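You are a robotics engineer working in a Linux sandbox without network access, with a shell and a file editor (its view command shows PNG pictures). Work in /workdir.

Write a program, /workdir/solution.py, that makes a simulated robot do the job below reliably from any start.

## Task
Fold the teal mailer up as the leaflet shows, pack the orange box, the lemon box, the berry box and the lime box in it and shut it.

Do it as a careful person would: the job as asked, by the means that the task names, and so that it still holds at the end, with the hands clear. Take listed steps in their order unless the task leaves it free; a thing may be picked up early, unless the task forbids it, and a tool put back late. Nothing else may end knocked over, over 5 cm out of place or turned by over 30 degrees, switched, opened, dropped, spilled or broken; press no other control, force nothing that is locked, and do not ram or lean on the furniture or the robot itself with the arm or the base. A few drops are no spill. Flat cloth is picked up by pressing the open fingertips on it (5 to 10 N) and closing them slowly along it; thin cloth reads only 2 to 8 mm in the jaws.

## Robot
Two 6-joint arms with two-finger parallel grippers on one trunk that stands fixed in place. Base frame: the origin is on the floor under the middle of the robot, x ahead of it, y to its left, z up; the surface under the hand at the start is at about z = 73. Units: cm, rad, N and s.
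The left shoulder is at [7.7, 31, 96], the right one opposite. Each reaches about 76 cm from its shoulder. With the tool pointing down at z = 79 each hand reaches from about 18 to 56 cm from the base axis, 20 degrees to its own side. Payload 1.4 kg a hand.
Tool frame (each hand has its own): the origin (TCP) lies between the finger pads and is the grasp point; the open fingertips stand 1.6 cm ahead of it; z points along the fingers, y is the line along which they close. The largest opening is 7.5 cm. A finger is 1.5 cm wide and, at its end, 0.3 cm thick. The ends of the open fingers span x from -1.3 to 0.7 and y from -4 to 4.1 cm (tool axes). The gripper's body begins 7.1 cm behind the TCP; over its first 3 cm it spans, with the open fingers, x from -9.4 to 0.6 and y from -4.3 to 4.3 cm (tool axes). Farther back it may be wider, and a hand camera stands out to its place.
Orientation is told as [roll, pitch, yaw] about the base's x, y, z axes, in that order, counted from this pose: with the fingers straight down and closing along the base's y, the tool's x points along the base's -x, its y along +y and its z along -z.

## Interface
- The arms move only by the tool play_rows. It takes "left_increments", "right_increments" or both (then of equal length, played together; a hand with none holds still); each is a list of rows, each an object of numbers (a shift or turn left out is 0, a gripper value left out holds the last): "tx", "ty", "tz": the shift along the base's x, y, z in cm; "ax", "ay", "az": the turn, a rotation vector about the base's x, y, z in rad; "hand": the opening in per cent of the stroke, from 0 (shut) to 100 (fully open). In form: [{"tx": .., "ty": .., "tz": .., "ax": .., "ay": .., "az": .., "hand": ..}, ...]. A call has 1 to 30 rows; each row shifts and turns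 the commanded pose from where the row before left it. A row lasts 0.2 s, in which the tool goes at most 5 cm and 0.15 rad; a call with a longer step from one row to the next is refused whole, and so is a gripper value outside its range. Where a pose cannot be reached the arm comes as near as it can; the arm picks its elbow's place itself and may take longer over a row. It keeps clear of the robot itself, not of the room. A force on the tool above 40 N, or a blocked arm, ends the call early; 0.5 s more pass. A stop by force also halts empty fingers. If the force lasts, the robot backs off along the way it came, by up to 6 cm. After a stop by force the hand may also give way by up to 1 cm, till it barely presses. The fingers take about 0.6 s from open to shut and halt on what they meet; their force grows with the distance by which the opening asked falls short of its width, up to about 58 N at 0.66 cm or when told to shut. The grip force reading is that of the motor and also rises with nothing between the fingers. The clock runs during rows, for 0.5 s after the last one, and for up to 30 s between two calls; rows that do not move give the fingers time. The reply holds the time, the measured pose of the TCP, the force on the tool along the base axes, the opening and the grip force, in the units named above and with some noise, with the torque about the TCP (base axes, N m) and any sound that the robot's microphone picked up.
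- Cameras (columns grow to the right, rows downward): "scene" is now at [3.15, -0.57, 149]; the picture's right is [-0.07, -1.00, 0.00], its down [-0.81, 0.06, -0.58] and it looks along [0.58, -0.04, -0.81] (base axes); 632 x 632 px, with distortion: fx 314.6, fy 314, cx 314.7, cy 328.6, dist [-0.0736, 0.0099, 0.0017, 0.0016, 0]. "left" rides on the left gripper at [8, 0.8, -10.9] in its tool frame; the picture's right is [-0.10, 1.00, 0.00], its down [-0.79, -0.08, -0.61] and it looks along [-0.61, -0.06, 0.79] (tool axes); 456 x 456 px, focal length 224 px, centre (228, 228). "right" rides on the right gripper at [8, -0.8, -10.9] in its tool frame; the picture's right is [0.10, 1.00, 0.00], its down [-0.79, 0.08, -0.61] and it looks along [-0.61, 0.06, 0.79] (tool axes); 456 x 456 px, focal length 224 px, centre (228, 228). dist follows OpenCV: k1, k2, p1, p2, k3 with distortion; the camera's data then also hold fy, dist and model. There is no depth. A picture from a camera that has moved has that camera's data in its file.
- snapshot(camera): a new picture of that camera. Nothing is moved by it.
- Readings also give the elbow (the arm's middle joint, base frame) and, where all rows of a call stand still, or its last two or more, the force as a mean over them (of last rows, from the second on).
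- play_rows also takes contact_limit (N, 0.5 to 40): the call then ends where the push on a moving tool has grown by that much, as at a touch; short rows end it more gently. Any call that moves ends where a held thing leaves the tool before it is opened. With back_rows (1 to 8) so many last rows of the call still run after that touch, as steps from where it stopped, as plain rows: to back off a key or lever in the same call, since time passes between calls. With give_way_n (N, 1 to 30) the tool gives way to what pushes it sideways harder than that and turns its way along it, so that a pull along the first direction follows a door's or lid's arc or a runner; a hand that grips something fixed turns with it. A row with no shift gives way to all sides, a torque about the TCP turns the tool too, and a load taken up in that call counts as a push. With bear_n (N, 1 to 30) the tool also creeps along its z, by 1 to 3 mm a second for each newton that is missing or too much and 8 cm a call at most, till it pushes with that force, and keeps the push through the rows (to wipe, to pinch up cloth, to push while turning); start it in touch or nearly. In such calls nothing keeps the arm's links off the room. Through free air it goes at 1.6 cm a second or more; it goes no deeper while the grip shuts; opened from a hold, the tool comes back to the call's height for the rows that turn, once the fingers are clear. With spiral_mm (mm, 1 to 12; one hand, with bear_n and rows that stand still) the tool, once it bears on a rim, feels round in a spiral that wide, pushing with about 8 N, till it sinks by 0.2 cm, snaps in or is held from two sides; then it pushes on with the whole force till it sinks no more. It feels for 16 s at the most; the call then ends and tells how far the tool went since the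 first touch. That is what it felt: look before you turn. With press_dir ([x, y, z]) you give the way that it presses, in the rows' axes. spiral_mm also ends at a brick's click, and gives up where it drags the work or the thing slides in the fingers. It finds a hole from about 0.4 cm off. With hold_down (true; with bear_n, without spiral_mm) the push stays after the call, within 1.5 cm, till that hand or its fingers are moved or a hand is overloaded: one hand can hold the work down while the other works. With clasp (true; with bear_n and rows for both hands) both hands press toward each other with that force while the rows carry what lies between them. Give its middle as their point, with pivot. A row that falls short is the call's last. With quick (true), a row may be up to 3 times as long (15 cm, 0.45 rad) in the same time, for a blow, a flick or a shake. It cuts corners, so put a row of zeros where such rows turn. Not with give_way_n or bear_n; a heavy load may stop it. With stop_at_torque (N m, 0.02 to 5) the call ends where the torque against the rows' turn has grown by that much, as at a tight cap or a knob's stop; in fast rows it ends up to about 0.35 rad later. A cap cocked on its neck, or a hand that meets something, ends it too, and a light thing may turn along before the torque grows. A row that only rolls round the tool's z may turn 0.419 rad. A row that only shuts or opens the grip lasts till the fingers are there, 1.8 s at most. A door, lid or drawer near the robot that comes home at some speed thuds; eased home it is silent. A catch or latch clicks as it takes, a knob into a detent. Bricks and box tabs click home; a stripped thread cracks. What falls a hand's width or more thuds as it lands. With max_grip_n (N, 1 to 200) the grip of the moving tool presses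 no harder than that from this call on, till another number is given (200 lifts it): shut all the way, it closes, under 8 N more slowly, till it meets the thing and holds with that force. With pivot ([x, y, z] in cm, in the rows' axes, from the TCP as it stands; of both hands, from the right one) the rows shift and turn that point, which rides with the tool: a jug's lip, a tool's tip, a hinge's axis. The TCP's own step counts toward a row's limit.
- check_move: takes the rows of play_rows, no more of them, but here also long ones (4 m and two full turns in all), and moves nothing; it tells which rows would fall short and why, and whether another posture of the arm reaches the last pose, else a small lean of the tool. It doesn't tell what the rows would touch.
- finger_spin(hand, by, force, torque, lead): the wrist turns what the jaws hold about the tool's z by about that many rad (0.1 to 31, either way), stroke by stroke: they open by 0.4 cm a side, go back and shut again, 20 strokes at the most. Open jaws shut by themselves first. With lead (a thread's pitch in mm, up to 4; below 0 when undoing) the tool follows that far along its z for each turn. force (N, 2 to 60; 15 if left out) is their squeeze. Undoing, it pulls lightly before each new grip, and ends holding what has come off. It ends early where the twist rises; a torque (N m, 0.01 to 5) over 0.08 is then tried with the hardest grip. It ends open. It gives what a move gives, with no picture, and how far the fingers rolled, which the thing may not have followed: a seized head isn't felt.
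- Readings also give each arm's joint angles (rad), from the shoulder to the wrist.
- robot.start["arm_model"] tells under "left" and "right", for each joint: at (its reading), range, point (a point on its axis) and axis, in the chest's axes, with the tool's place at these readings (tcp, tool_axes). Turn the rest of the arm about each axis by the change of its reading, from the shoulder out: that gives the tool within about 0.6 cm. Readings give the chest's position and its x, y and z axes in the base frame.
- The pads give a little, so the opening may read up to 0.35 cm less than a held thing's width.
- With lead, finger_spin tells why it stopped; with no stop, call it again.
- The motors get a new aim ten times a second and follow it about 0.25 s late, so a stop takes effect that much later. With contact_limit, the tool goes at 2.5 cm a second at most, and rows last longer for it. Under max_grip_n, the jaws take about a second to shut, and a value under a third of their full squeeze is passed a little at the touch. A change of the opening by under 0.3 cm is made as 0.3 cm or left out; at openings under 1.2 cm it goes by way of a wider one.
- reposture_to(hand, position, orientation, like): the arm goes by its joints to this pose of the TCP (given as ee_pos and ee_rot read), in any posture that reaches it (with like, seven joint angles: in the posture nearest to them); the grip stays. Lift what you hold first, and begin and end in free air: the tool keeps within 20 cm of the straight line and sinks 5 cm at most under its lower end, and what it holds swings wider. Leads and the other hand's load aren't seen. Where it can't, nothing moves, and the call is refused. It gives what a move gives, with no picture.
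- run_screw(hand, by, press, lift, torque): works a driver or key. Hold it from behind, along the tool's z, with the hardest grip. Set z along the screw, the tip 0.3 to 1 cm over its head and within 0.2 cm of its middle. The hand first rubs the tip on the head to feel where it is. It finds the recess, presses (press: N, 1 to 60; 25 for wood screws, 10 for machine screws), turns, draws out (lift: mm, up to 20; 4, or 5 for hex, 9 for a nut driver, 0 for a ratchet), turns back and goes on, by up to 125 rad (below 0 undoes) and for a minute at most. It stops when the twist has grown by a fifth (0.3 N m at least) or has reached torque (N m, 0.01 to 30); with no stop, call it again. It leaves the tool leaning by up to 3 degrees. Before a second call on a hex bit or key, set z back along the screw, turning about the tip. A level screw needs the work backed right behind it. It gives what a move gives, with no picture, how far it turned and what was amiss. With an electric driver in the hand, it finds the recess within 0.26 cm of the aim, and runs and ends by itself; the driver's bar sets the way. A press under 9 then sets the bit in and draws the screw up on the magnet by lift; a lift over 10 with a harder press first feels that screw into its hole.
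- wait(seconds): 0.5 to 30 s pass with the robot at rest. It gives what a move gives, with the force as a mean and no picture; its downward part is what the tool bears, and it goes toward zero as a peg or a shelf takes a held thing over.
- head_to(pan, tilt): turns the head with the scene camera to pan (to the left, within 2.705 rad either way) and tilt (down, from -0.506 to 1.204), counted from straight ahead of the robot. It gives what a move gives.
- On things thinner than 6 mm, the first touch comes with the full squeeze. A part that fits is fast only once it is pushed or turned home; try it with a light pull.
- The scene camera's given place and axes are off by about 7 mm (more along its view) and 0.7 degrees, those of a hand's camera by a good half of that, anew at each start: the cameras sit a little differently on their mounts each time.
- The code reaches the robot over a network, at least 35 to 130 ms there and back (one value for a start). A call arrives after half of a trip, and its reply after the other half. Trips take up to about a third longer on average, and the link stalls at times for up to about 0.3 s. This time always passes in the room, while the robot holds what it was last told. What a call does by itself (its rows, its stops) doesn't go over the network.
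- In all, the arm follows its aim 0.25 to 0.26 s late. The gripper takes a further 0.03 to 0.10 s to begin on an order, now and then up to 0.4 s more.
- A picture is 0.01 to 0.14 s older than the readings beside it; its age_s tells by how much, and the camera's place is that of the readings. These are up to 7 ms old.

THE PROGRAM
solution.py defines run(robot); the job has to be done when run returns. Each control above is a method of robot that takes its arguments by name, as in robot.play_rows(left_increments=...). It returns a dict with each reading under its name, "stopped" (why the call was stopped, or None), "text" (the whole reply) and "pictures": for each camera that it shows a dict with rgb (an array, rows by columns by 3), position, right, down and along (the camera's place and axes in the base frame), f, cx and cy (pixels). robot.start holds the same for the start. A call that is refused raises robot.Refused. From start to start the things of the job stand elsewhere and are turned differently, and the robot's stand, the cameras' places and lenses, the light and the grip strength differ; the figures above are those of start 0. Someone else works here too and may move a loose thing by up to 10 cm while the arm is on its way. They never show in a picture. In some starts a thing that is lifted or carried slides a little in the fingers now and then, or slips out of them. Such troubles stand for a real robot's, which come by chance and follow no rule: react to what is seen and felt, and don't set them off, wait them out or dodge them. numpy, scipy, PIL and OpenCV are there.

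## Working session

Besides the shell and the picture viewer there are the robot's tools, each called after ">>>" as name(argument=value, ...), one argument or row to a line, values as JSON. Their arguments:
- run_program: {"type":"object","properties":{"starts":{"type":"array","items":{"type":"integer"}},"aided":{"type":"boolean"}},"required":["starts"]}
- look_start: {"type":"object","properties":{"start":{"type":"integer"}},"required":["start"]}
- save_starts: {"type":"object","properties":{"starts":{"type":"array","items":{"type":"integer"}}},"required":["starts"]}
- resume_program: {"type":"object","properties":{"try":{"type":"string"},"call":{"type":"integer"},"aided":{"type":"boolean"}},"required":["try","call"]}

Start 0 reads:
time_s: 0.0
left_ee_pos: [27.08, 45.0, 99.62]
left_ee_rot: [0.014, 0.002, 0.004]
left_contact_force: [0.0, 0.2, -0.3]
left_wrist_torque: [0.03, -0.02, -0.02]
left_opening: 7.5
left_gripper_force: 0.0
left_joint angles: [-0.525, 0.086, 0.0, 1.672, 1.379, 1.585, -0.522]
left_elbow: [9.69, 32.11, 122.29]
right_ee_pos: [35.58, -16.99, 94.2]
right_ee_rot: [0.009, -0.005, 0.004]
right_contact_force: [-0.8, -0.7, -0.4]
right_wrist_torque: [0.0, 0.03, 0.01]
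right_opening: 7.5
right_gripper_force: 0.1
right_joint angles: [0.363, 0.353, 0.0, 1.56, 1.222, 1.564, 0.36]
right_elbow: [16.4, -26.1, 120.8]
chest position: [-0.01, 0.02, 95.98]
chest axes: [[1.0, 0.0, 0.0], [0.0, 1.0, 0.0], [0.0, 0.0, 1.0]]
head pan, tilt: [-0.073, 0.946]
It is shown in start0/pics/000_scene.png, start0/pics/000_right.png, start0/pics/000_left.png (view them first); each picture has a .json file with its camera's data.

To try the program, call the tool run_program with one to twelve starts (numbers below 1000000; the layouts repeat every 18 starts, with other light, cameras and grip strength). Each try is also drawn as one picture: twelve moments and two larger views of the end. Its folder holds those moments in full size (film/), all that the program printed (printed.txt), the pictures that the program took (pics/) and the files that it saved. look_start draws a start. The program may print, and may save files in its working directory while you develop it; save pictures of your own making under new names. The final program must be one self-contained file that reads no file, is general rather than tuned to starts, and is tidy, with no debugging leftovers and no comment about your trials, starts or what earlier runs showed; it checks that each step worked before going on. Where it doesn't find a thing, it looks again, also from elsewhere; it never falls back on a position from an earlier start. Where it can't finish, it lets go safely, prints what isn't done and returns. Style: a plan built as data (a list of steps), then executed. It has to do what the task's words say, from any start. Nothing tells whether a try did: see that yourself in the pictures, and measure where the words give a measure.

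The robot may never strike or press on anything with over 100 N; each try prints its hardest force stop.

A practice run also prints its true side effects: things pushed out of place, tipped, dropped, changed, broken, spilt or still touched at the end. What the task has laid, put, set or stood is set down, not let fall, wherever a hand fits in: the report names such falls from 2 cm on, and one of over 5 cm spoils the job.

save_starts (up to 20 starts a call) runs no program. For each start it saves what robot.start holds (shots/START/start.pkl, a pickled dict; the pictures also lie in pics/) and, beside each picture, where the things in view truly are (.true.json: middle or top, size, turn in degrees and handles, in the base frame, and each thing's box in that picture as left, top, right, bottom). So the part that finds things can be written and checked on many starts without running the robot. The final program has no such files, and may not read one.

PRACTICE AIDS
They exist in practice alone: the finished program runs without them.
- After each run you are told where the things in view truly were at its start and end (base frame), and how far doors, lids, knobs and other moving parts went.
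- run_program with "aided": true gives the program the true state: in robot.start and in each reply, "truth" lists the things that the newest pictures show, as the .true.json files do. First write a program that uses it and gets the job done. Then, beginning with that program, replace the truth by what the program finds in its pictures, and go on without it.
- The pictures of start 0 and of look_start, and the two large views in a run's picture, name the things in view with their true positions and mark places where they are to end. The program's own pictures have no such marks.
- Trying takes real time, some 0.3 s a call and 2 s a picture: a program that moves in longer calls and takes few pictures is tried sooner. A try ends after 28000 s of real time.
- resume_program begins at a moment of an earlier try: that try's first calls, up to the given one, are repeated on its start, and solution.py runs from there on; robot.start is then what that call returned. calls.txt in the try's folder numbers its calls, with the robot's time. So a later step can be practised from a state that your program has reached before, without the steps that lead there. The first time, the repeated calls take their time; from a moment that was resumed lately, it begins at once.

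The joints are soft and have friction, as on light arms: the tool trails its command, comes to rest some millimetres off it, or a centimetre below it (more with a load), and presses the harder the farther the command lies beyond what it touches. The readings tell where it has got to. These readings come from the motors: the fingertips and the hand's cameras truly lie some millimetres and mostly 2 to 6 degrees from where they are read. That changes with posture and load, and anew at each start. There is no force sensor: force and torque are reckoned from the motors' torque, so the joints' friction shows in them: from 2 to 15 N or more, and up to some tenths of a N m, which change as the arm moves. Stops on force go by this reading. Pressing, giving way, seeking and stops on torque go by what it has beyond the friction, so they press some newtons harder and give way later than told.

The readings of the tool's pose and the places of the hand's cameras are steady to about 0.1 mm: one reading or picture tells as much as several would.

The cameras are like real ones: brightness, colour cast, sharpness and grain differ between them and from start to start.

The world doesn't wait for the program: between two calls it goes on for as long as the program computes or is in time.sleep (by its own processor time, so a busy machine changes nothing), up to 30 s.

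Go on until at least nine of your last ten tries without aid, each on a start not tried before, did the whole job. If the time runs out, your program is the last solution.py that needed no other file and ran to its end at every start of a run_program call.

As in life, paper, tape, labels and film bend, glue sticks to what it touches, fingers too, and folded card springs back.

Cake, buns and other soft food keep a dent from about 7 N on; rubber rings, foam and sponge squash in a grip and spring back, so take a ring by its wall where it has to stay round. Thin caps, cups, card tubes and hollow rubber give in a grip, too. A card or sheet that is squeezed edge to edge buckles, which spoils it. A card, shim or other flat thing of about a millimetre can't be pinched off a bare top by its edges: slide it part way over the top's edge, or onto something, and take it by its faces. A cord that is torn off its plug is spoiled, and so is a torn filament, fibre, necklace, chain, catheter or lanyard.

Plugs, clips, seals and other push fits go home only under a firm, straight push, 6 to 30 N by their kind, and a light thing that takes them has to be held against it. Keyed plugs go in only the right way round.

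```bash
cd /workdir && ls -laR . | head -60 && nproc && free -g && python3 -c "import numpy, scipy, cv2, PIL, sys; print(sys.version, numpy.__version__, scipy.__version__, cv2.__version__, PIL.__version__)"
```

```text
.:
total 16
drwxr-xr-x  4 agent agent 4096 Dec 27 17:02 .
drwxr-xr-x 22 root  root  4096 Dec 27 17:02 ..
drwxr-xr-x  2 agent agent 4096 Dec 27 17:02 pics
drwxr-xr-x  3 agent agent 4096 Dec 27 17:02 start0

./pics:
total 8
drwxr-xr-x 2 agent agent 4096 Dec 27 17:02 .
drwxr-xr-x 4 agent agent 4096 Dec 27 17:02 ..

./start0:
total 12
drwxr-xr-x 3 agent agent 4096 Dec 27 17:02 .
drwxr-xr-x 4 agent agent 4096 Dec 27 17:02 ..
drwxr-xr-x 2 agent agent 4096 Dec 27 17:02 pics

./start0/pics:
total 1096
drwxr-xr-x 2 agent agent   4096 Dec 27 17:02 .
drwxr-xr-x 3 agent agent   4096 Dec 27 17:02 ..
-rw-r--r-- 1 agent agent    195 Jan  1  1970 000_left.json
-rw-r--r-- 1 agent agent 306620 Jan  1  1970 000_left.png
-rw-r--r-- 1 agent agent    195 Jan  1  1970 000_right.json
-rw-r--r-- 1 agent agent 305995 Jan  1  1970 000_right.png
-rw-r--r-- 1 agent agent    272 Jan  1  1970 000_scene.json
-rw-r--r-- 1 agent agent 484753 Jan  1  1970 000_scene.png
2
               total        used        free      shared  buff/cache   available
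Mem:               3           0           3           0           0           3
Swap:              0           0           0
3.13.15 (main, Aug  5 2026, 12:25:43) [GCC 15.3.0] 2.3.5 1.16.1 4.12.0 12.3.0
```

View /workdir/start0/pics/000_scene.png

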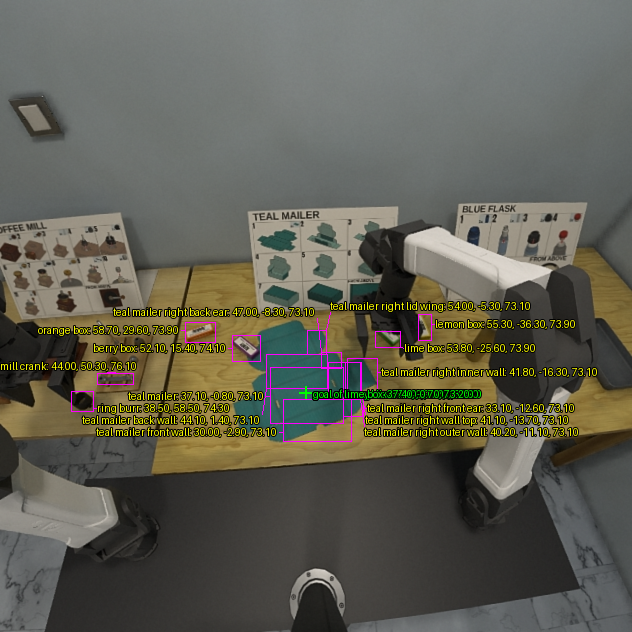

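View /workdir/start0/pics/000_right.png

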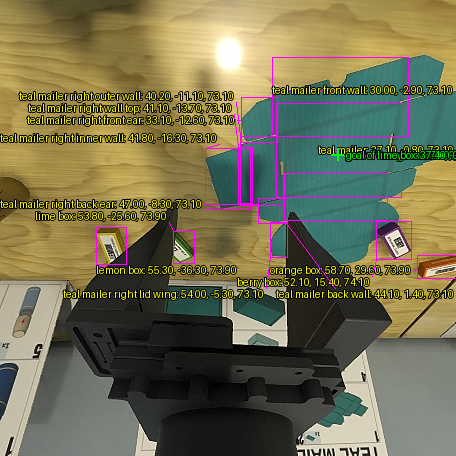

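View /workdir/start0/pics/000_left.png

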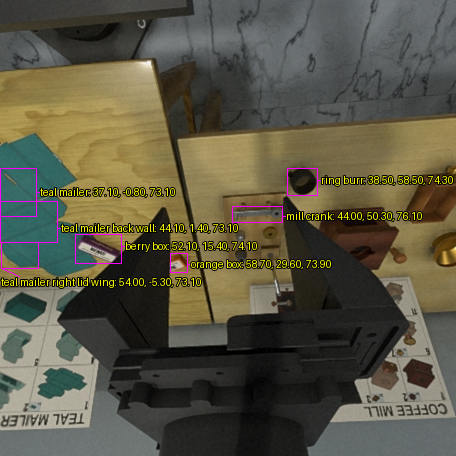

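>>> save_starts(
  starts=[0,1,2,3,4,5,6,7,8,9,10,11,12,13,14,15,16,17],
)

```text
shots/0: start.pkl, pics/000_scene.true.json, pics/000_right.true.json, pics/000_left.true.json
shots/1: start.pkl, pics/000_scene.true.json, pics/000_right.true.json, pics/000_left.true.json
shots/2: start.pkl, pics/000_scene.true.json, pics/000_right.true.json, pics/000_left.true.json
shots/3: start.pkl, pics/000_scene.true.json, pics/000_right.true.json, pics/000_left.true.json
shots/4: start.pkl, pics/000_scene.true.json, pics/000_right.true.json, pics/000_left.true.json
shots/5: start.pkl, pics/000_scene.true.json, pics/000_right.true.json, pics/000_left.true.json
shots/6: start.pkl, pics/000_scene.true.json, pics/000_right.true.json, pics/000_left.true.json
shots/7: start.pkl, pics/000_scene.true.json, pics/000_right.true.json, pics/000_left.true.json
shots/8: start.pkl, pics/000_scene.true.json, pics/000_right.true.json, pics/000_left.true.json
shots/9: start.pkl, pics/000_scene.true.json, pics/000_right.true.json, pics/000_left.true.json
shots/10: start.pkl, pics/000_scene.true.json, pics/000_right.true.json, pics/000_left.true.json
shots/11: start.pkl, pics/000_scene.true.json, pics/000_right.true.json, pics/000_left.true.json
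shots/12: start.pkl, pics/000_scene.true.json, pics/000_right.true.json, pics/000_left.true.json
shots/13: start.pkl, pics/000_scene.true.json, pics/000_right.true.json, pics/000_left.true.json
shots/14: start.pkl, pics/000_scene.true.json, pics/000_right.true.json, pics/000_left.true.json
shots/15: start.pkl, pics/000_scene.true.json, pics/000_right.true.json, pics/000_left.true.json
shots/16: start.pkl, pics/000_scene.true.json, pics/000_right.true.json, pics/000_left.true.json
shots/17: start.pkl, pics/000_scene.true.json, pics/000_right.true.json, pics/000_left.true.json
```

```bash
cd /workdir && cat start0/pics/*.json; ls -R . | head -50
```

```text
{"position": [19.03, 45.66, 110.63], "right": [0.0939, 0.9955, 0.0143], "down": [0.7878, -0.083, 0.6103], "along": [0.6087, -0.046, -0.7921], "f": 224.1, "cx": 228.0, "cy": 228.0, "age_s": 0.113}{"position": [27.6, -17.85, 105.1], "right": [-0.1009, 0.9949, 0.0088], "down": [0.7832, 0.0739, 0.6174], "along": [0.6136, 0.0692, -0.7866], "f": 224.1, "cx": 228.0, "cy": 228.0, "age_s": 0.119}{"position": [3.15, -0.57, 149.0], "right": [-0.0736, -0.9973, 0.0], "down": [-0.8089, 0.0597, -0.5848], "along": [0.5833, -0.043, -0.8111], "f": 314.6, "cx": 314.7, "cy": 328.6, "fy": 314.0, "dist": [-0.0736, 0.0099, 0.0017, 0.0016, 0], "model": "radial", "age_s": 0.115}.:
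pics
shots
start0

./pics:

./shots:
0
1
10
11
12
13
14
15
16
17
2
3
4
5
6
7
8
9

./shots/0:
pics
start.pkl

./shots/0/pics:
000_left.json
000_left.png
000_left.true.json
000_right.json
000_right.png
000_right.true.json
000_scene.json
000_scene.png
000_scene.true.json

./shots/1:
pics
start.pkl

./shots/1/pics:
000_left.json
000_left.png
000_left.true.json
```

```bash
cd /workdir && cat shots/0/pics/000_scene.true.json; echo; python3 -c "
import pickle
s=pickle.load(open('shots/0/start.pkl','rb'))
for k,v in s.items():
    if k!='pictures': print(k, repr(v)[:3000])
print({k:{a:(b if a!='rgb' else b.shape) for a,b in v.items()} for k,v in s['pictures'].items()})
"
```

```text
{"time_s": 0.0, "things": [{"name": "teal mailer", "centre": [37.1, -0.8, 73.1], "size": [16.5, 9.8, 0.2], "yaw": -73.0, "tilt": 0, "foot_top_z": [73.0, 73.2], "box": [270, 367, 343, 423]}, {"name": "orange box", "centre": [58.7, 29.6, 73.9], "size": [8.2, 3.2, 1.8], "yaw": -70.0, "tilt": 0, "foot_top_z": [73.0, 74.8], "box": [185, 322, 215, 342]}, {"name": "teal mailer inside", "top": [37.4, -0.7, 73.2], "size": [12.6, 7.2], "yaw": -73.0}, {"name": "lemon box", "centre": [55.3, -36.3, 73.9], "size": [8.2, 3.2, 1.8], "yaw": -177.0, "tilt": 0, "foot_top_z": [73.0, 74.8], "box": [418, 314, 431, 340]}, {"name": "berry box", "centre": [52.1, 15.4, 74.1], "size": [8.2, 3.2, 1.8], "yaw": 45.0, "tilt": 2, "foot_top_z": [73.0, 75.1], "box": [232, 335, 260, 361]}, {"name": "lime box", "centre": [53.8, -25.6, 73.9], "size": [8.2, 3.2, 1.8], "yaw": -147.0, "tilt": 0, "foot_top_z": [73.0, 74.8], "box": [375, 331, 400, 347]}, {"name": "teal mailer right front ear", "centre": [33.1, -12.6, 73.1], "handles": [[34.0, -14.0, 73.1]], "moves": "turns", "axis": [-0.96, -0.29, 0.0], "pivot": [32.3, -10.7, 73.1], "now":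 -0.0, "shut_open": [90.0, 0.0], "box": [343, 395, 363, 416]}, {"name": "teal mailer right inner wall", "centre": [41.8, -16.3, 73.1], "handles": [[42.3, -17.9, 73.1]], "moves": "turns", "axis": [-0.96, -0.29, 0.0], "pivot": [41.1, -13.9, 73.1], "now": -0.0, "shut_open": [90.0, 0.0], "box": [347, 358, 377, 391]}, {"name": "teal mailer right wall top", "centre": [41.1, -13.7, 73.1], "moves": "turns", "axis": [-0.96, -0.29, 0.0], "pivot": [41.0, -13.5, 73.1], "now": -0.0, "shut_open": [90.0, 0.0], "box": [345, 362, 361, 391]}, {"name": "teal mailer right outer wall", "centre": [40.2, -11.1, 73.1], "moves": "turns", "axis": [-0.96, -0.29, 0.0], "pivot": [39.5, -8.7, 73.1], "now": -0.0, "shut_open": [90.0, 0.0], "box": [328, 362, 360, 399]}, {"name": "teal mailer right back ear", "centre": [47.0, -8.3, 73.1], "handles": [[47.1, -10.0, 73.1]], "moves": "turns", "axis": [-0.96, -0.29, 0.0], "pivot": [46.6, -6.3, 73.1], "now": 0.0, "shut_open": [90.0, 0.0], "box": [321, 352, 341, 368]}, {"name": "teal mailer front wall", "centre": [30.0, -2.9, 73.1], "moves": "turns", "axis": [-0.29, 0.96, 0.0], "pivot": [32.4, -2.2, 73.1], "now": -0.0, "shut_open": [90.0, 0.0], "box": [283, 399, 351, 441]}, {"name": "teal mailer back wall", "centre": [44.1, 1.4, 73.1], "moves": "turns", "axis": [0.29, -0.96, 0.0], "pivot": [41.7, 0.7, 73.1], "now": -0.0, "shut_open": [90.0, 0.0], "box": [266, 354, 327, 388]}, {"name": "mill crank", "centre": [44.0, 50.3, 76.1], "size": [9.4, 2.1, 2.3], "yaw": -90.0, "tilt": 0, "foot_top_z": [75.0, 77.3], "box": [97, 373, 133, 384]}, {"name": "teal mailer right lid wing", "centre": [54.0, -5.3, 73.1], "handles": [[55.4, -6.5, 73.1]], "moves": "turns", "axis": [-0.96, -0.29, 0.0], "pivot": [53.2, -3.6, 73.1], "now": 0.0, "shut_open": [90.0, 0.0], "box": [307, 330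, 326, 354]}, {"name": "ring burr", "centre": [38.5, 58.5, 74.3], "size": [5.5, 4.2, 2.7], "yaw": -120.0, "tilt": 0, "foot_top_z": [73.0, 75.7], "box": [71, 391, 93, 411]}]}
stopped None
text 'time_s: 0.0\nleft_ee_pos: [27.08, 45.0, 99.62]\nleft_ee_rot: [0.014, 0.002, 0.004]\nleft_contact_force: [0.0, 0.2, -0.3]\nleft_wrist_torque: [0.03, -0.02, -0.02]\nleft_opening: 7.5\nleft_gripper_force: 0.0\nleft_joint angles: [-0.525, 0.086, 0.0, 1.672, 1.379, 1.585, -0.522]\nleft_elbow: [9.69, 32.11, 122.29]\nright_ee_pos: [35.58, -16.99, 94.2]\nright_ee_rot: [0.009, -0.005, 0.004]\nright_contact_force: [-0.8, -0.7, -0.4]\nright_wrist_torque: [0.0, 0.03, 0.01]\nright_opening: 7.5\nright_gripper_force: 0.1\nright_joint angles: [0.363, 0.353, 0.0, 1.56, 1.222, 1.564, 0.36]\nright_elbow: [16.4, -26.1, 120.8]\nchest position: [-0.01, 0.02, 95.98]\nchest axes: [[1.0, 0.0, 0.0], [0.0, 1.0, 0.0], [0.0, 0.0, 1.0]]\nhead pan, tilt: [-0.073, 0.946]'
time_s 0.0
left_ee_pos [27.08, 45.0, 99.62]
left_ee_rot [0.014, 0.002, 0.004]
left_contact_force [0.0, 0.2, -0.3]
left_wrist_torque [0.03, -0.02, -0.02]
left_opening 7.5
left_gripper_force 0.0
left_joint angles [-0.525, 0.086, 0.0, 1.672, 1.379, 1.585, -0.522]
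left_elbow [9.69, 32.11, 122.29]
right_ee_pos [35.58, -16.99, 94.2]
right_ee_rot [0.009, -0.005, 0.004]
right_contact_force [-0.8, -0.7, -0.4]
right_wrist_torque [0.0, 0.03, 0.01]
right_opening 7.5
right_gripper_force 0.1
right_joint angles [0.363, 0.353, 0.0, 1.56, 1.222, 1.564, 0.36]
right_elbow [16.4, -26.1, 120.8]
chest position [-0.01, 0.02, 95.98]
chest axes [[1.0, 0.0, 0.0], [0.0, 1.0, 0.0], [0.0, 0.0, 1.0]]
head pan, tilt [-0.073, 0.946]
arm_model {'left': {'at': [-0.525, 0.08552, 0.0, 1.67272, 1.37811, 1.58389, -0.5215], 'range': [[-2.58309, 3.01942], [-1.53589, 2.05949], [0.0, 0.0], [0.03491, 3.05433], [-1.53589, 1.53589], [0.03491, 3.10669], [-2.05949, 2.05949]], 'point': [[6.0, 30.0, -4.09], [7.73, 31.0, 0.0], [7.73, 31.0, 0.0], [9.68, 32.13, 26.3], [31.48, 44.76, 27.64], [34.93, 46.76, 20.26], [31.5, 44.83, 16.71]], 'axis': [[0.0, 0.0, -1.0], [-0.5012, 0.8653, 0.0], [0.0, 0.0, 0.0], [-0.5012, 0.8653, 0.0], [-0.5012, 0.8653, 0.0], [0.8653, 0.5012, 0.0054], [0.0019, -0.0141, 0.9999]], 'slides': [False, False, False, False, False, False, False], 'tcp': [27.08, 45.0, 3.62], 'tool_axes': [[-1.0, -0.0036, 0.0019], [-0.0035, 0.9999, 0.0141], [-0.0019, 0.0141, -0.9999]]}, 'right': {'at': [0.3632, 0.35168, 0.0, 1.56015, 1.22191, 1.56399, 0.36024], 'range': [[-2.58309, 3.01942], [-1.53589, 2.05949], [0.0, 0.0], [0.03491, 3.05433], [-1.53589, 1.53589], [0.03491, 3.10669], [-2.05949, 2.05949]], 'point': [[6.0, -30.0, -4.09], [7.87, -29.29, 0.0], [7.87, -29.29, 0.0], [16.37, -26.06, 24.78], [39.83, -17.14, 22.24], [43.58, -15.72, 14.87], [39.9, -17.09, 11.31]], 'axis': [[0.0, 0.0, 1.0], [-0.3552, 0.9348, 0.0], [0.0, 0.0, 0.0], [-0.3552, 0.9348, 0.0], [-0.3552, 0.9348, 0.0], [-0.9348, -0.3552, -0.0078], [0.0049, 0.0091, -0.9999]], 'slides': [False, False, False, False, False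, False, False], 'tcp': [35.57, -16.98, -1.81], 'tool_axes': [[-1.0, -0.0029, -0.0049], [-0.003, 1.0, 0.0091], [0.0049, 0.0091, -0.9999]]}}
{'scene': {'position': array([  3.15,  -0.57, 149.  ]), 'right': array([-0.0736, -0.9973,  0.    ]), 'down': array([-0.8089,  0.0597, -0.5848]), 'along': array([ 0.5833, -0.043 , -0.8111]), 'f': 314.6, 'cx': 314.7, 'cy': 328.6, 'fy': 314.0, 'dist': array([-0.0736,  0.0099,  0.0017,  0.0016,  0.    ]), 'model': 'radial', 'age_s': 0.115, 'rgb': (632, 632, 3)}, 'right': {'position': array([ 27.6 , -17.85, 105.1 ]), 'right': array([-0.1009,  0.9949,  0.0088]), 'down': array([0.7832, 0.0739, 0.6174]), 'along': array([ 0.6136,  0.0692, -0.7866]), 'f': 224.1, 'cx': 228.0, 'cy': 228.0, 'age_s': 0.119, 'rgb': (456, 456, 3)}, 'left': {'position': array([ 19.03,  45.66, 110.63]), 'right': array([0.0939, 0.9955, 0.0143]), 'down': array([ 0.7878, -0.083 ,  0.6103]), 'along': array([ 0.6087, -0.046 , -0.7921]), 'f': 224.1, 'cx': 228.0, 'cy': 228.0, 'age_s': 0.113, 'rgb': (456, 456, 3)}}
```

View /workdir/shots/0/pics/000_scene.png

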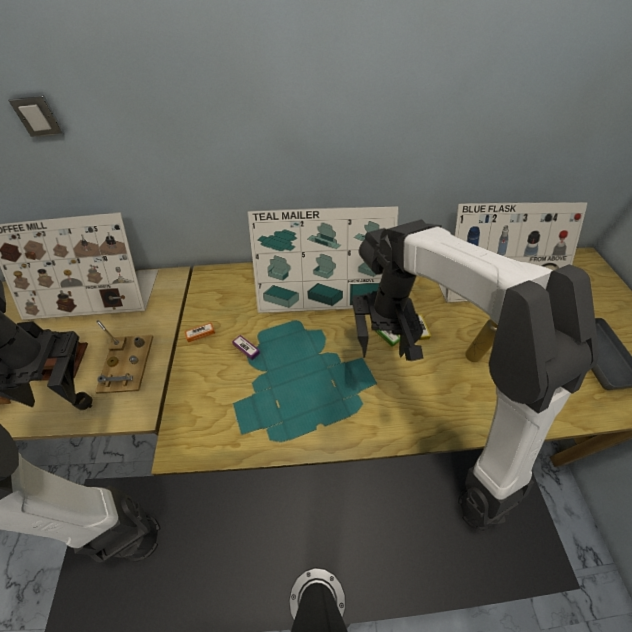

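```bash
cd /workdir && python3 -c "
import json
for s in range(18):
    seen={}
    for c in ['scene','left','right']:
        for t in json.load(open(f'shots/{s}/pics/000_{c}.true.json'))['things']:
            seen[t['name']]=t
    print('---',s)
    for n,t in seen.items():
        if n.startswith('teal mailer ') and s>0 and n!='teal mailer inside': continue
        print('  ',n,{k:v for k,v in t.items() if k not in ('name','box','moves')})
"
python3 -c "
from PIL import Image
for g in range(2):
    W=Image.new('RGB',(632*3,400*3))
    for i in range(9):
        im=Image.open(f'/workdir/shots/{g*9+i}/pics/000_scene.png').crop((0,150,632,550))
        W.paste(im,((i%3)*632,(i//3)*400))
    W.save(f'/workdir/pics/all{g}.png')
"
```

```text
--- 0
   teal mailer {'centre': [37.1, -0.8, 73.1], 'size': [16.5, 9.8, 0.2], 'yaw': -73.0, 'tilt': 0, 'foot_top_z': [73.0, 73.2]}
   orange box {'centre': [58.7, 29.6, 73.9], 'size': [8.2, 3.2, 1.8], 'yaw': -70.0, 'tilt': 0, 'foot_top_z': [73.0, 74.8]}
   teal mailer inside {'top': [37.4, -0.7, 73.2], 'size': [12.6, 7.2], 'yaw': -73.0}
   lemon box {'centre': [55.3, -36.3, 73.9], 'size': [8.2, 3.2, 1.8], 'yaw': -177.0, 'tilt': 0, 'foot_top_z': [73.0, 74.8]}
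   berry box {'centre': [52.1, 15.4, 74.1], 'size': [8.2, 3.2, 1.8], 'yaw': 45.0, 'tilt': 2, 'foot_top_z': [73.0, 75.1]}
   lime box {'centre': [53.8, -25.6, 73.9], 'size': [8.2, 3.2, 1.8], 'yaw': -147.0, 'tilt': 0, 'foot_top_z': [73.0, 74.8]}
   teal mailer right front ear {'centre': [33.1, -12.6, 73.1], 'handles': [[34.0, -14.0, 73.1]], 'axis': [-0.96, -0.29, 0.0], 'pivot': [32.3, -10.7, 73.1], 'now': -0.0, 'shut_open': [90.0, 0.0]}
   teal mailer right inner wall {'centre': [41.8, -16.3, 73.1], 'handles': [[42.3, -17.9, 73.1]], 'axis': [-0.96, -0.29, 0.0], 'pivot': [41.1, -13.9, 73.1], 'now': -0.0, 'shut_open': [90.0, 0.0]}
   teal mailer right wall top {'centre': [41.1, -13.7, 73.1], 'axis': [-0.96, -0.29, 0.0], 'pivot': [41.0, -13.5, 73.1], 'now': -0.0, 'shut_open': [90.0, 0.0]}
   teal mailer right outer wall {'centre': [40.2, -11.1, 73.1], 'axis': [-0.96, -0.29, 0.0], 'pivot': [39.5, -8.7, 73.1], 'now': -0.0, 'shut_open': [90.0, 0.0]}
   teal mailer right back ear {'centre': [47.0, -8.3, 73.1], 'handles': [[47.1, -10.0, 73.1]], 'axis': [-0.96, -0.29, 0.0], 'pivot': [46.6, -6.3, 73.1], 'now': 0.0, 'shut_open': [90.0, 0.0]}
   teal mailer front wall {'centre': [30.0, -2.9, 73.1], 'axis': [-0.29, 0.96, 0.0], 'pivot': [32.4, -2.2, 73.1], 'now': -0.0, 'shut_open': [90.0, 0.0]}
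   teal mailer back wall {'centre': [44.1, 1.4, 73.1], 'axis': [0.29, -0.96, 0.0], 'pivot': [41.7, 0.7, 73.1], 'now': -0.0, 'shut_open': [90.0, 0.0]}
   mill crank {'centre': [44.0, 50.3, 76.1], 'size': [9.4, 2.1, 2.3], 'yaw': -90.0, 'tilt': 0, 'foot_top_z': [75.0, 77.3]}
   teal mailer right lid wing {'centre': [54.0, -5.3, 73.1], 'handles': [[55.4, -6.5, 73.1]], 'axis': [-0.96, -0.29, 0.0], 'pivot': [53.2, -3.6, 73.1], 'now': 0.0, 'shut_open': [90.0, 0.0]}
   ring burr {'centre': [38.5, 58.5, 74.3], 'size': [5.5, 4.2, 2.7], 'yaw': -120.0, 'tilt': 0, 'foot_top_z': [73.0, 75.7]}
--- 1
   teal mailer {'centre': [48.8, 7.8, 73.1], 'size': [16.5, 9.8, 0.2], 'yaw': -94.0, 'tilt': 0, 'foot_top_z': [73.0, 73.2]}
   orange box {'centre': [56.3, 28.3, 73.9], 'size': [8.2, 3.2, 1.8], 'yaw': -66.0, 'tilt': 0, 'foot_top_z': [73.0, 74.8]}
   teal mailer inside {'top': [49.2, 7.7, 73.2], 'size': [12.6, 7.2], 'yaw': -94.0}
   lemon box {'centre': [61.4, -24.0, 73.9], 'size': [8.2, 3.2, 1.8], 'yaw': -153.0, 'tilt': 0, 'foot_top_z': [73.0, 74.8]}
   berry box {'centre': [65.8, 12.9, 74.1], 'size': [8.2, 3.2, 1.8], 'yaw': -151.0, 'tilt': 0, 'foot_top_z': [73.2, 75.0]}
   lime box {'centre': [50.9, -29.8, 73.9], 'size': [8.2, 3.2, 1.8], 'yaw': -26.0, 'tilt': 0, 'foot_top_z': [73.0, 74.8]}
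   cracked liner {'centre': [54.5, -49.0, 81.7], 'size': [4.6, 4.6, 17.4], 'yaw': 90.0, 'tilt': 0, 'foot_top_z': [73.0, 90.4]}
   flask cup {'centre': [52.5, -65.0, 89.6], 'size': [6.5, 6.5, 8.0], 'yaw': -90.0, 'tilt': 0, 'foot_top_z': [85.6, 93.6]}
--- 2
   teal mailer {'centre': [41.1, 14.9, 73.1], 'size': [16.5, 9.8, 0.2], 'yaw': -100.0, 'tilt': 0, 'foot_top_z': [73.0, 73.2]}
   orange box {'centre': [40.6, 33.1, 74.1], 'size': [8.2, 3.2, 1.8], 'yaw': -78.0, 'tilt': 0, 'foot_top_z': [73.2, 75.0]}
   teal mailer inside {'top': [41.5, 14.9, 73.2], 'size': [12.6, 7.2], 'yaw': -100.0}
   lemon box {'centre': [56.2, -17.9, 73.9], 'size': [8.2, 3.2, 1.8], 'yaw': -141.0, 'tilt': 0, 'foot_top_z': [73.0, 74.8]}
   berry box {'centre': [54.1, 40.4, 73.9], 'size': [8.2, 3.2, 1.8], 'yaw': -19.0, 'tilt': 0, 'foot_top_z': [73.0, 74.8]}
   lime box {'centre': [45.2, -16.0, 73.9], 'size': [8.2, 3.2, 1.8], 'yaw': -7.0, 'tilt': 0, 'foot_top_z': [73.0, 74.8]}
--- 3
   teal mailer {'centre': [43.3, -1.9, 73.1], 'size': [16.5, 9.8, 0.2], 'yaw': -56.0, 'tilt': 0, 'foot_top_z': [73.0, 73.2]}
   orange box {'centre': [56.4, 30.6, 73.9], 'size': [8.2, 3.2, 1.8], 'yaw': -11.0, 'tilt': 0, 'foot_top_z': [73.0, 74.8]}
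   teal mailer inside {'top': [43.6, -1.6, 73.2], 'size': [12.6, 7.2], 'yaw': -56.0}
   lemon box {'centre': [47.3, -26.7, 73.9], 'size': [8.2, 3.2, 1.8], 'yaw': -168.0, 'tilt': 0, 'foot_top_z': [73.0, 74.8]}
   berry box {'centre': [69.2, 22.3, 73.9], 'size': [8.2, 3.2, 1.8], 'yaw': 143.0, 'tilt': 0, 'foot_top_z': [73.0, 74.8]}
   lime box {'centre': [60.8, -21.5, 73.9], 'size': [8.2, 3.2, 1.8], 'yaw': -82.0, 'tilt': 0, 'foot_top_z': [73.0, 74.8]}
--- 4
   teal mailer {'centre': [41.3, -4.6, 73.1], 'size': [16.5, 9.8, 0.2], 'yaw': -123.0, 'tilt': 0, 'foot_top_z': [73.0, 73.2]}
   orange box {'centre': [55.4, 28.7, 73.9], 'size': [8.2, 3.2, 1.8], 'yaw': 22.0, 'tilt': 0, 'foot_top_z': [73.0, 74.8]}
   teal mailer inside {'top': [41.6, -4.9, 73.2], 'size': [12.6, 7.2], 'yaw': -123.0}
   berry box {'centre': [67.8, 20.0, 73.9], 'size': [8.2, 3.2, 1.8], 'yaw': -137.0, 'tilt': 0, 'foot_top_z': [73.0, 74.8]}
   lime box {'centre': [64.4, -16.7, 74.0], 'size': [8.2, 3.2, 1.8], 'yaw': -178.0, 'tilt': 2, 'foot_top_z': [73.0, 75.1]}
--- 5
   teal mailer {'centre': [37.2, 0.6, 73.1], 'size': [16.5, 9.8, 0.2], 'yaw': -57.0, 'tilt': 0, 'foot_top_z': [73.0, 73.2]}
   orange box {'centre': [46.4, 32.7, 73.9], 'size': [8.2, 3.2, 1.8], 'yaw': 145.0, 'tilt': 0, 'foot_top_z': [73.0, 74.8]}
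   teal mailer inside {'top': [37.6, 0.8, 73.2], 'size': [12.6, 7.2], 'yaw': -57.0}
   lemon box {'centre': [54.5, -17.8, 73.9], 'size': [8.2, 3.2, 1.8], 'yaw': -93.0, 'tilt': 0, 'foot_top_z': [73.0, 74.8]}
   berry box {'centre': [61.9, 18.7, 73.9], 'size': [8.2, 3.2, 1.8], 'yaw': -51.0, 'tilt': 0, 'foot_top_z': [73.0, 74.8]}
   lime box {'centre': [52.3, -29.8, 73.9], 'size': [8.2, 3.2, 1.8], 'yaw': 125.0, 'tilt': 0, 'foot_top_z': [73.0, 74.8]}
   flask cup {'centre': [47.5, -60.0, 89.6], 'size': [6.5, 6.5, 8.0], 'yaw': -90.0, 'tilt': 0, 'foot_top_z': [85.6, 93.6]}
--- 6
   teal mailer {'centre': [33.7, -12.1, 73.1], 'size': [16.5, 9.8, 0.2], 'yaw': -125.0, 'tilt': 0, 'foot_top_z': [73.0, 73.2]}
   orange box {'centre': [38.4, 22.9, 73.9], 'size': [8.2, 3.2, 1.8], 'yaw': 16.0, 'tilt': 0, 'foot_top_z': [73.0, 74.8]}
   teal mailer inside {'top': [34.0, -12.3, 73.2], 'size': [12.6, 7.2], 'yaw': -125.0}
   lemon box {'centre': [35.7, -34.9, 73.9], 'size': [8.2, 3.2, 1.8], 'yaw': 110.0, 'tilt': 0, 'foot_top_z': [73.0, 74.8]}
   berry box {'centre': [59.0, 20.3, 73.9], 'size': [8.2, 3.2, 1.8], 'yaw': 101.0, 'tilt': 0, 'foot_top_z': [73.0, 74.8]}
   lime box {'centre': [51.1, -29.2, 74.1], 'size': [8.2, 3.2, 1.8], 'yaw': 41.0, 'tilt': 4, 'foot_top_z': [73.0, 75.2]}
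--- 7
   teal mailer {'centre': [36.0, -8.8, 73.1], 'size': [16.5, 9.8, 0.2], 'yaw': -61.0, 'tilt': 0, 'foot_top_z': [73.0, 73.2]}
   orange box {'centre': [50.0, 10.5, 74.0], 'size': [8.2, 3.2, 1.8], 'yaw': 128.0, 'tilt': 2, 'foot_top_z': [73.0, 75.0]}
   teal mailer inside {'top': [36.3, -8.6, 73.2], 'size': [12.6, 7.2], 'yaw': -61.0}
   lemon box {'centre': [37.3, -39.4, 73.9], 'size': [8.2, 3.2, 1.8], 'yaw': -88.0, 'tilt': 0, 'foot_top_z': [73.0, 74.8]}
   berry box {'centre': [36.0, 17.2, 73.9], 'size': [8.2, 3.2, 1.8], 'yaw': -20.0, 'tilt': 0, 'foot_top_z': [73.0, 74.8]}
   lime box {'centre': [51.9, -27.5, 73.9], 'size': [8.2, 3.2, 1.8], 'yaw': 174.0, 'tilt': 0, 'foot_top_z': [73.0, 74.8]}
--- 8
   teal mailer {'centre': [36.9, 8.8, 73.1], 'size': [16.5, 9.8, 0.2], 'yaw': -57.0, 'tilt': 0, 'foot_top_z': [73.0, 73.2]}
   orange box {'centre': [42.0, 25.7, 74.1], 'size': [8.2, 3.2, 1.8], 'yaw': -125.0, 'tilt': 5, 'foot_top_z': [73.0, 75.2]}
   teal mailer inside {'top': [37.2, 9.0, 73.2], 'size': [12.6, 7.2], 'yaw': -57.0}
   lemon box {'centre': [47.0, -19.9, 73.9], 'size': [8.2, 3.2, 1.8], 'yaw': -121.0, 'tilt': 0, 'foot_top_z': [73.0, 74.8]}
   berry box {'centre': [53.1, 21.5, 74.1], 'size': [8.2, 3.2, 1.8], 'yaw': -150.0, 'tilt': 0, 'foot_top_z': [73.2, 75.0]}
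   lime box {'centre': [59.1, -20.2, 73.9], 'size': [8.2, 3.2, 1.8], 'yaw': 76.0, 'tilt': 0, 'foot_top_z': [73.0, 74.8]}
--- 9
   teal mailer {'centre': [28.0, -2.5, 73.1], 'size': [16.5, 9.8, 0.2], 'yaw': -90.0, 'tilt': 0, 'foot_top_z': [73.0, 73.2]}
   orange box {'centre': [39.0, 30.8, 73.9], 'size': [8.2, 3.2, 1.8], 'yaw': 124.0, 'tilt': 0, 'foot_top_z': [73.0, 74.8]}
   teal mailer inside {'top': [28.4, -2.5, 73.2], 'size': [12.6, 7.2], 'yaw': -90.0}
   lemon box {'centre': [38.3, -18.2, 73.9], 'size': [8.2, 3.2, 1.8], 'yaw': -162.0, 'tilt': 0, 'foot_top_z': [73.0, 74.8]}
   berry box {'centre': [50.4, 26.1, 73.9], 'size': [8.2, 3.2, 1.8], 'yaw': -176.0, 'tilt': 0, 'foot_top_z': [73.0, 74.8]}
   lime box {'centre': [52.3, -29.6, 73.9], 'size': [8.2, 3.2, 1.8], 'yaw': 120.0, 'tilt': 0, 'foot_top_z': [73.0, 74.8]}
   mill crank {'centre': [39.0, 50.3, 76.1], 'size': [9.4, 2.1, 2.3], 'yaw': -90.0, 'tilt': 0, 'foot_top_z': [75.0, 77.3]}
   ring burr {'centre': [33.5, 58.5, 74.3], 'size': [5.5, 4.2, 2.7], 'yaw': -120.0, 'tilt': 0, 'foot_top_z': [73.0, 75.7]}
   domed thumb nut {'centre': [45.0, 47.0, 75.0], 'size': [2.1, 2.1, 2.0], 'yaw': 90.0, 'tilt': 0, 'foot_top_z': [74.0, 76.0]}
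   setting wheel {'centre': [45.0, 53.3, 74.4], 'size': [3.0, 3.0, 0.9], 'yaw': 90.0, 'tilt': 0, 'foot_top_z': [74.0, 74.9]}
   parts board {'centre': [45.0, 50.0, 74.1], 'size': [12.0, 18.0, 2.2], 'yaw': -90.0, 'tilt': 0, 'foot_top_z': [73.0, 75.2]}
--- 10
   teal mailer {'centre': [43.1, -2.2, 73.1], 'size': [16.5, 9.8, 0.2], 'yaw': 40.0, 'tilt': 0, 'foot_top_z': [73.0, 73.2]}
   orange box {'centre': [62.1, 13.2, 73.9], 'size': [8.2, 3.2, 1.8], 'yaw': -167.0, 'tilt': 0, 'foot_top_z': [73.0, 74.8]}
   teal mailer inside {'top': [42.9, -1.9, 73.2], 'size': [12.6, 7.2], 'yaw': 40.0}
   lemon box {'centre': [56.5, -44.8, 73.9], 'size': [8.2, 3.2, 1.8], 'yaw': 177.0, 'tilt': 0, 'foot_top_z': [73.0, 74.8]}
   berry box {'centre': [67.2, 22.1, 73.9], 'size': [8.2, 3.2, 1.8], 'yaw': 8.0, 'tilt': 0, 'foot_top_z': [73.0, 74.8]}
   lime box {'centre': [53.9, -30.7, 73.9], 'size': [8.2, 3.2, 1.8], 'yaw': -55.0, 'tilt': 0, 'foot_top_z': [73.0, 74.8]}
   ring burr {'centre': [43.5, 53.5, 74.3], 'size': [5.5, 4.2, 2.7], 'yaw': -120.0, 'tilt': 0, 'foot_top_z': [73.0, 75.7]}
   mill crank {'centre': [49.0, 45.3, 76.1], 'size': [9.4, 2.1, 2.3], 'yaw': -90.0, 'tilt': 0, 'foot_top_z': [75.0, 77.3]}
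   setting wheel {'centre': [55.0, 48.3, 74.4], 'size': [3.0, 3.0, 0.9], 'yaw': 90.0, 'tilt': 0, 'foot_top_z': [74.0, 74.9]}
   domed thumb nut {'centre': [55.0, 42.0, 75.0], 'size': [2.1, 2.1, 2.0], 'yaw': 90.0, 'tilt': 0, 'foot_top_z': [74.0, 76.0]}
   parts board {'centre': [55.0, 45.0, 74.1], 'size': [12.0, 18.0, 2.2], 'yaw': -90.0, 'tilt': 0, 'foot_top_z': [73.0, 75.2]}
   mill spindle {'centre': [61.0, 48.5, 80.0], 'size': [1.5, 1.5, 11.2], 'yaw': 90.0, 'tilt': 0, 'foot_top_z': [74.4, 85.6]}
--- 11
   teal mailer {'centre': [28.3, -8.4, 73.1], 'size': [16.5, 9.8, 0.2], 'yaw': -90.0, 'tilt': 0, 'foot_top_z': [73.0, 73.2]}
   orange box {'centre': [26.4, 13.1, 73.9], 'size': [8.2, 3.2, 1.8], 'yaw': -13.0, 'tilt': 0, 'foot_top_z': [73.0, 74.8]}
   teal mailer inside {'top': [28.7, -8.3, 73.2], 'size': [12.6, 7.2], 'yaw': -90.0}
   lemon box {'centre': [42.1, -37.9, 73.9], 'size': [8.2, 3.2, 1.8], 'yaw': -35.0, 'tilt': 0, 'foot_top_z': [73.0, 74.8]}
   berry box {'centre': [43.9, 6.7, 74.0], 'size': [8.2, 3.2, 1.8], 'yaw': 130.0, 'tilt': 2, 'foot_top_z': [73.0, 75.0]}
   lime box {'centre': [25.2, -37.6, 73.9], 'size': [8.2, 3.2, 1.8], 'yaw': 4.0, 'tilt': 0, 'foot_top_z': [73.0, 74.8]}
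--- 12
   teal mailer {'centre': [31.2, 6.3, 73.1], 'size': [16.5, 9.8, 0.2], 'yaw': -92.0, 'tilt': 0, 'foot_top_z': [73.0, 73.2]}
   orange box {'centre': [33.1, 23.4, 74.1], 'size': [8.2, 3.2, 1.8], 'yaw': -13.0, 'tilt': 0, 'foot_top_z': [73.2, 75.0]}
   teal mailer inside {'top': [31.6, 6.3, 73.2], 'size': [12.6, 7.2], 'yaw': -92.0}
   lemon box {'centre': [41.0, -21.9, 73.9], 'size': [8.2, 3.2, 1.8], 'yaw': -172.0, 'tilt': 0, 'foot_top_z': [73.0, 74.8]}
   berry box {'centre': [52.9, 13.2, 74.1], 'size': [8.2, 3.2, 1.8], 'yaw': 14.0, 'tilt': 3, 'foot_top_z': [73.0, 75.2]}
   lime box {'centre': [37.4, -30.5, 73.9], 'size': [8.2, 3.2, 1.8], 'yaw': 88.0, 'tilt': 0, 'foot_top_z': [73.0, 74.8]}
--- 13
   teal mailer {'centre': [25.4, 5.1, 73.1], 'size': [16.5, 9.8, 0.2], 'yaw': -85.0, 'tilt': 0, 'foot_top_z': [73.0, 73.2]}
   orange box {'centre': [48.3, 23.4, 73.9], 'size': [8.2, 3.2, 1.8], 'yaw': -137.0, 'tilt': 0, 'foot_top_z': [73.0, 74.8]}
   teal mailer inside {'top': [25.8, 5.2, 73.2], 'size': [12.6, 7.2], 'yaw': -85.0}
   lemon box {'centre': [35.0, -25.7, 73.9], 'size': [8.2, 3.2, 1.8], 'yaw': -14.0, 'tilt': 0, 'foot_top_z': [73.0, 74.8]}
   berry box {'centre': [36.1, 34.1, 73.9], 'size': [8.2, 3.2, 1.8], 'yaw': -129.0, 'tilt': 0, 'foot_top_z': [73.0, 74.8]}
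   lime box {'centre': [54.0, -22.0, 73.9], 'size': [8.2, 3.2, 1.8], 'yaw': -68.0, 'tilt': 0, 'foot_top_z': [73.0, 74.8]}
--- 14
   teal mailer {'centre': [32.0, 9.6, 73.1], 'size': [16.5, 9.8, 0.2], 'yaw': -52.0, 'tilt': 0, 'foot_top_z': [73.0, 73.2]}
   orange box {'centre': [37.8, 31.5, 74.0], 'size': [8.2, 3.2, 1.8], 'yaw': 98.0, 'tilt': 2, 'foot_top_z': [73.0, 75.1]}
   teal mailer inside {'top': [32.3, 9.8, 73.2], 'size': [12.6, 7.2], 'yaw': -52.0}
   lemon box {'centre': [40.1, -31.8, 73.9], 'size': [8.2, 3.2, 1.8], 'yaw': -134.0, 'tilt': 0, 'foot_top_z': [73.0, 74.8]}
   berry box {'centre': [56.4, 33.3, 73.9], 'size': [8.2, 3.2, 1.8], 'yaw': 43.0, 'tilt': 0, 'foot_top_z': [73.0, 74.8]}
   lime box {'centre': [56.9, -20.8, 73.9], 'size': [8.2, 3.2, 1.8], 'yaw': 138.0, 'tilt': 0, 'foot_top_z': [73.0, 74.8]}
   ring burr {'centre': [38.5, 63.5, 74.3], 'size': [5.5, 4.2, 2.7], 'yaw': -120.0, 'tilt': 0, 'foot_top_z': [73.0, 75.7]}
   mill crank {'centre': [44.0, 55.3, 76.1], 'size': [9.4, 2.1, 2.3], 'yaw': -90.0, 'tilt': 0, 'foot_top_z': [75.0, 77.3]}
   setting wheel {'centre': [50.0, 58.3, 74.4], 'size': [3.0, 3.0, 0.9], 'yaw': 90.0, 'tilt': 0, 'foot_top_z': [74.0, 74.9]}
   domed thumb nut {'centre': [50.0, 52.0, 75.0], 'size': [2.1, 2.1, 2.0], 'yaw': 90.0, 'tilt': 0, 'foot_top_z': [74.0, 76.0]}
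   parts board {'centre': [50.0, 55.0, 74.1], 'size': [12.0, 18.0, 2.2], 'yaw': -90.0, 'tilt': 0, 'foot_top_z': [73.0, 75.2]}
--- 15
   teal mailer {'centre': [41.1, 5.4, 73.1], 'size': [16.5, 9.8, 0.2], 'yaw': 120.0, 'tilt': 0, 'foot_top_z': [73.0, 73.2]}
   orange box {'centre': [47.8, 30.1, 73.9], 'size': [8.2, 3.2, 1.8], 'yaw': 137.0, 'tilt': 0, 'foot_top_z': [73.0, 74.8]}
   teal mailer inside {'top': [40.8, 5.2, 73.2], 'size': [12.6, 7.2], 'yaw': 120.0}
   lemon box {'centre': [38.9, -32.0, 73.9], 'size': [8.2, 3.2, 1.8], 'yaw': -2.0, 'tilt': 0, 'foot_top_z': [73.0, 74.8]}
   berry box {'centre': [64.4, 24.5, 73.9], 'size': [8.2, 3.2, 1.8], 'yaw': -70.0, 'tilt': 0, 'foot_top_z': [73.0, 74.8]}
   lime box {'centre': [53.3, -24.4, 73.9], 'size': [8.2, 3.2, 1.8], 'yaw': 10.0, 'tilt': 0, 'foot_top_z': [73.0, 74.8]}
--- 16
   teal mailer {'centre': [33.4, -9.3, 73.1], 'size': [16.5, 9.8, 0.2], 'yaw': -75.0, 'tilt': 0, 'foot_top_z': [73.0, 73.2]}
   orange box {'centre': [48.0, 18.7, 73.9], 'size': [8.2, 3.2, 1.8], 'yaw': -109.0, 'tilt': 0, 'foot_top_z': [73.0, 74.8]}
   teal mailer inside {'top': [33.8, -9.2, 73.2], 'size': [12.6, 7.2], 'yaw': -75.0}
   lemon box {'centre': [34.1, -36.2, 73.9], 'size': [8.2, 3.2, 1.8], 'yaw': -3.0, 'tilt': 0, 'foot_top_z': [73.0, 74.8]}
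   berry box {'centre': [50.1, 8.5, 74.0], 'size': [8.2, 3.2, 1.8], 'yaw': -152.0, 'tilt': 1, 'foot_top_z': [73.0, 75.0]}
   lime box {'centre': [51.2, -33.7, 73.9], 'size': [8.2, 3.2, 1.8], 'yaw': -22.0, 'tilt': 0, 'foot_top_z': [73.0, 74.8]}
   mill crank {'centre': [44.0, 45.3, 76.1], 'size': [9.4, 2.1, 2.3], 'yaw': -90.0, 'tilt': 0, 'foot_top_z': [75.0, 77.3]}
   ring burr {'centre': [38.5, 53.5, 74.3], 'size': [5.5, 4.2, 2.7], 'yaw': -120.0, 'tilt': 0, 'foot_top_z': [73.0, 75.7]}
   domed thumb nut {'centre': [50.0, 42.0, 75.0], 'size': [2.1, 2.1, 2.0], 'yaw': 90.0, 'tilt': 0, 'foot_top_z': [74.0, 76.0]}
   setting wheel {'centre': [50.0, 48.3, 74.4], 'size': [3.0, 3.0, 0.9], 'yaw': 90.0, 'tilt': 0, 'foot_top_z': [74.0, 74.9]}
   mill spindle {'centre': [56.0, 48.5, 80.0], 'size': [1.5, 1.5, 11.2], 'yaw': 90.0, 'tilt': 0, 'foot_top_z': [74.4, 85.6]}
   parts board {'centre': [50.0, 45.0, 74.1], 'size': [12.0, 18.0, 2.2], 'yaw': -90.0, 'tilt': 0, 'foot_top_z': [73.0, 75.2]}
--- 17
   teal mailer {'centre': [37.8, -15.7, 73.1], 'size': [16.5, 9.8, 0.2], 'yaw': -80.0, 'tilt': 0, 'foot_top_z': [73.0, 73.2]}
   orange box {'centre': [47.4, 18.1, 73.9], 'size': [8.2, 3.2, 1.8], 'yaw': -54.0, 'tilt': 0, 'foot_top_z': [73.0, 74.8]}
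   teal mailer inside {'top': [38.2, -15.6, 73.2], 'size': [12.6, 7.2], 'yaw': -80.0}
   lemon box {'centre': [49.4, -37.9, 73.9], 'size': [8.2, 3.2, 1.8], 'yaw': -55.0, 'tilt': 0, 'foot_top_z': [73.0, 74.8]}
   berry box {'centre': [57.3, 18.2, 73.9], 'size': [8.2, 3.2, 1.8], 'yaw': -109.0, 'tilt': 0, 'foot_top_z': [73.0, 74.8]}
   lime box {'centre': [46.9, -29.6, 74.0], 'size': [8.2, 3.2, 1.8], 'yaw': 170.0, 'tilt': 2, 'foot_top_z': [73.0, 75.1]}
   mill crank {'centre': [44.0, 45.3, 76.1], 'size': [9.4, 2.1, 2.3], 'yaw': -90.0, 'tilt': 0, 'foot_top_z': [75.0, 77.3]}
   ring burr {'centre': [38.5, 53.5, 74.3], 'size': [5.5, 4.2, 2.7], 'yaw': -120.0, 'tilt': 0, 'foot_top_z': [73.0, 75.7]}
   domed thumb nut {'centre': [50.0, 42.0, 75.0], 'size': [2.1, 2.1, 2.0], 'yaw': 90.0, 'tilt': 0, 'foot_top_z': [74.0, 76.0]}
   setting wheel {'centre': [50.0, 48.3, 74.4], 'size': [3.0, 3.0, 0.9], 'yaw': 90.0, 'tilt': 0, 'foot_top_z': [74.0, 74.9]}
   parts board {'centre': [50.0, 45.0, 74.1], 'size': [12.0, 18.0, 2.2], 'yaw': -90.0, 'tilt': 0, 'foot_top_z': [73.0, 75.2]}
```

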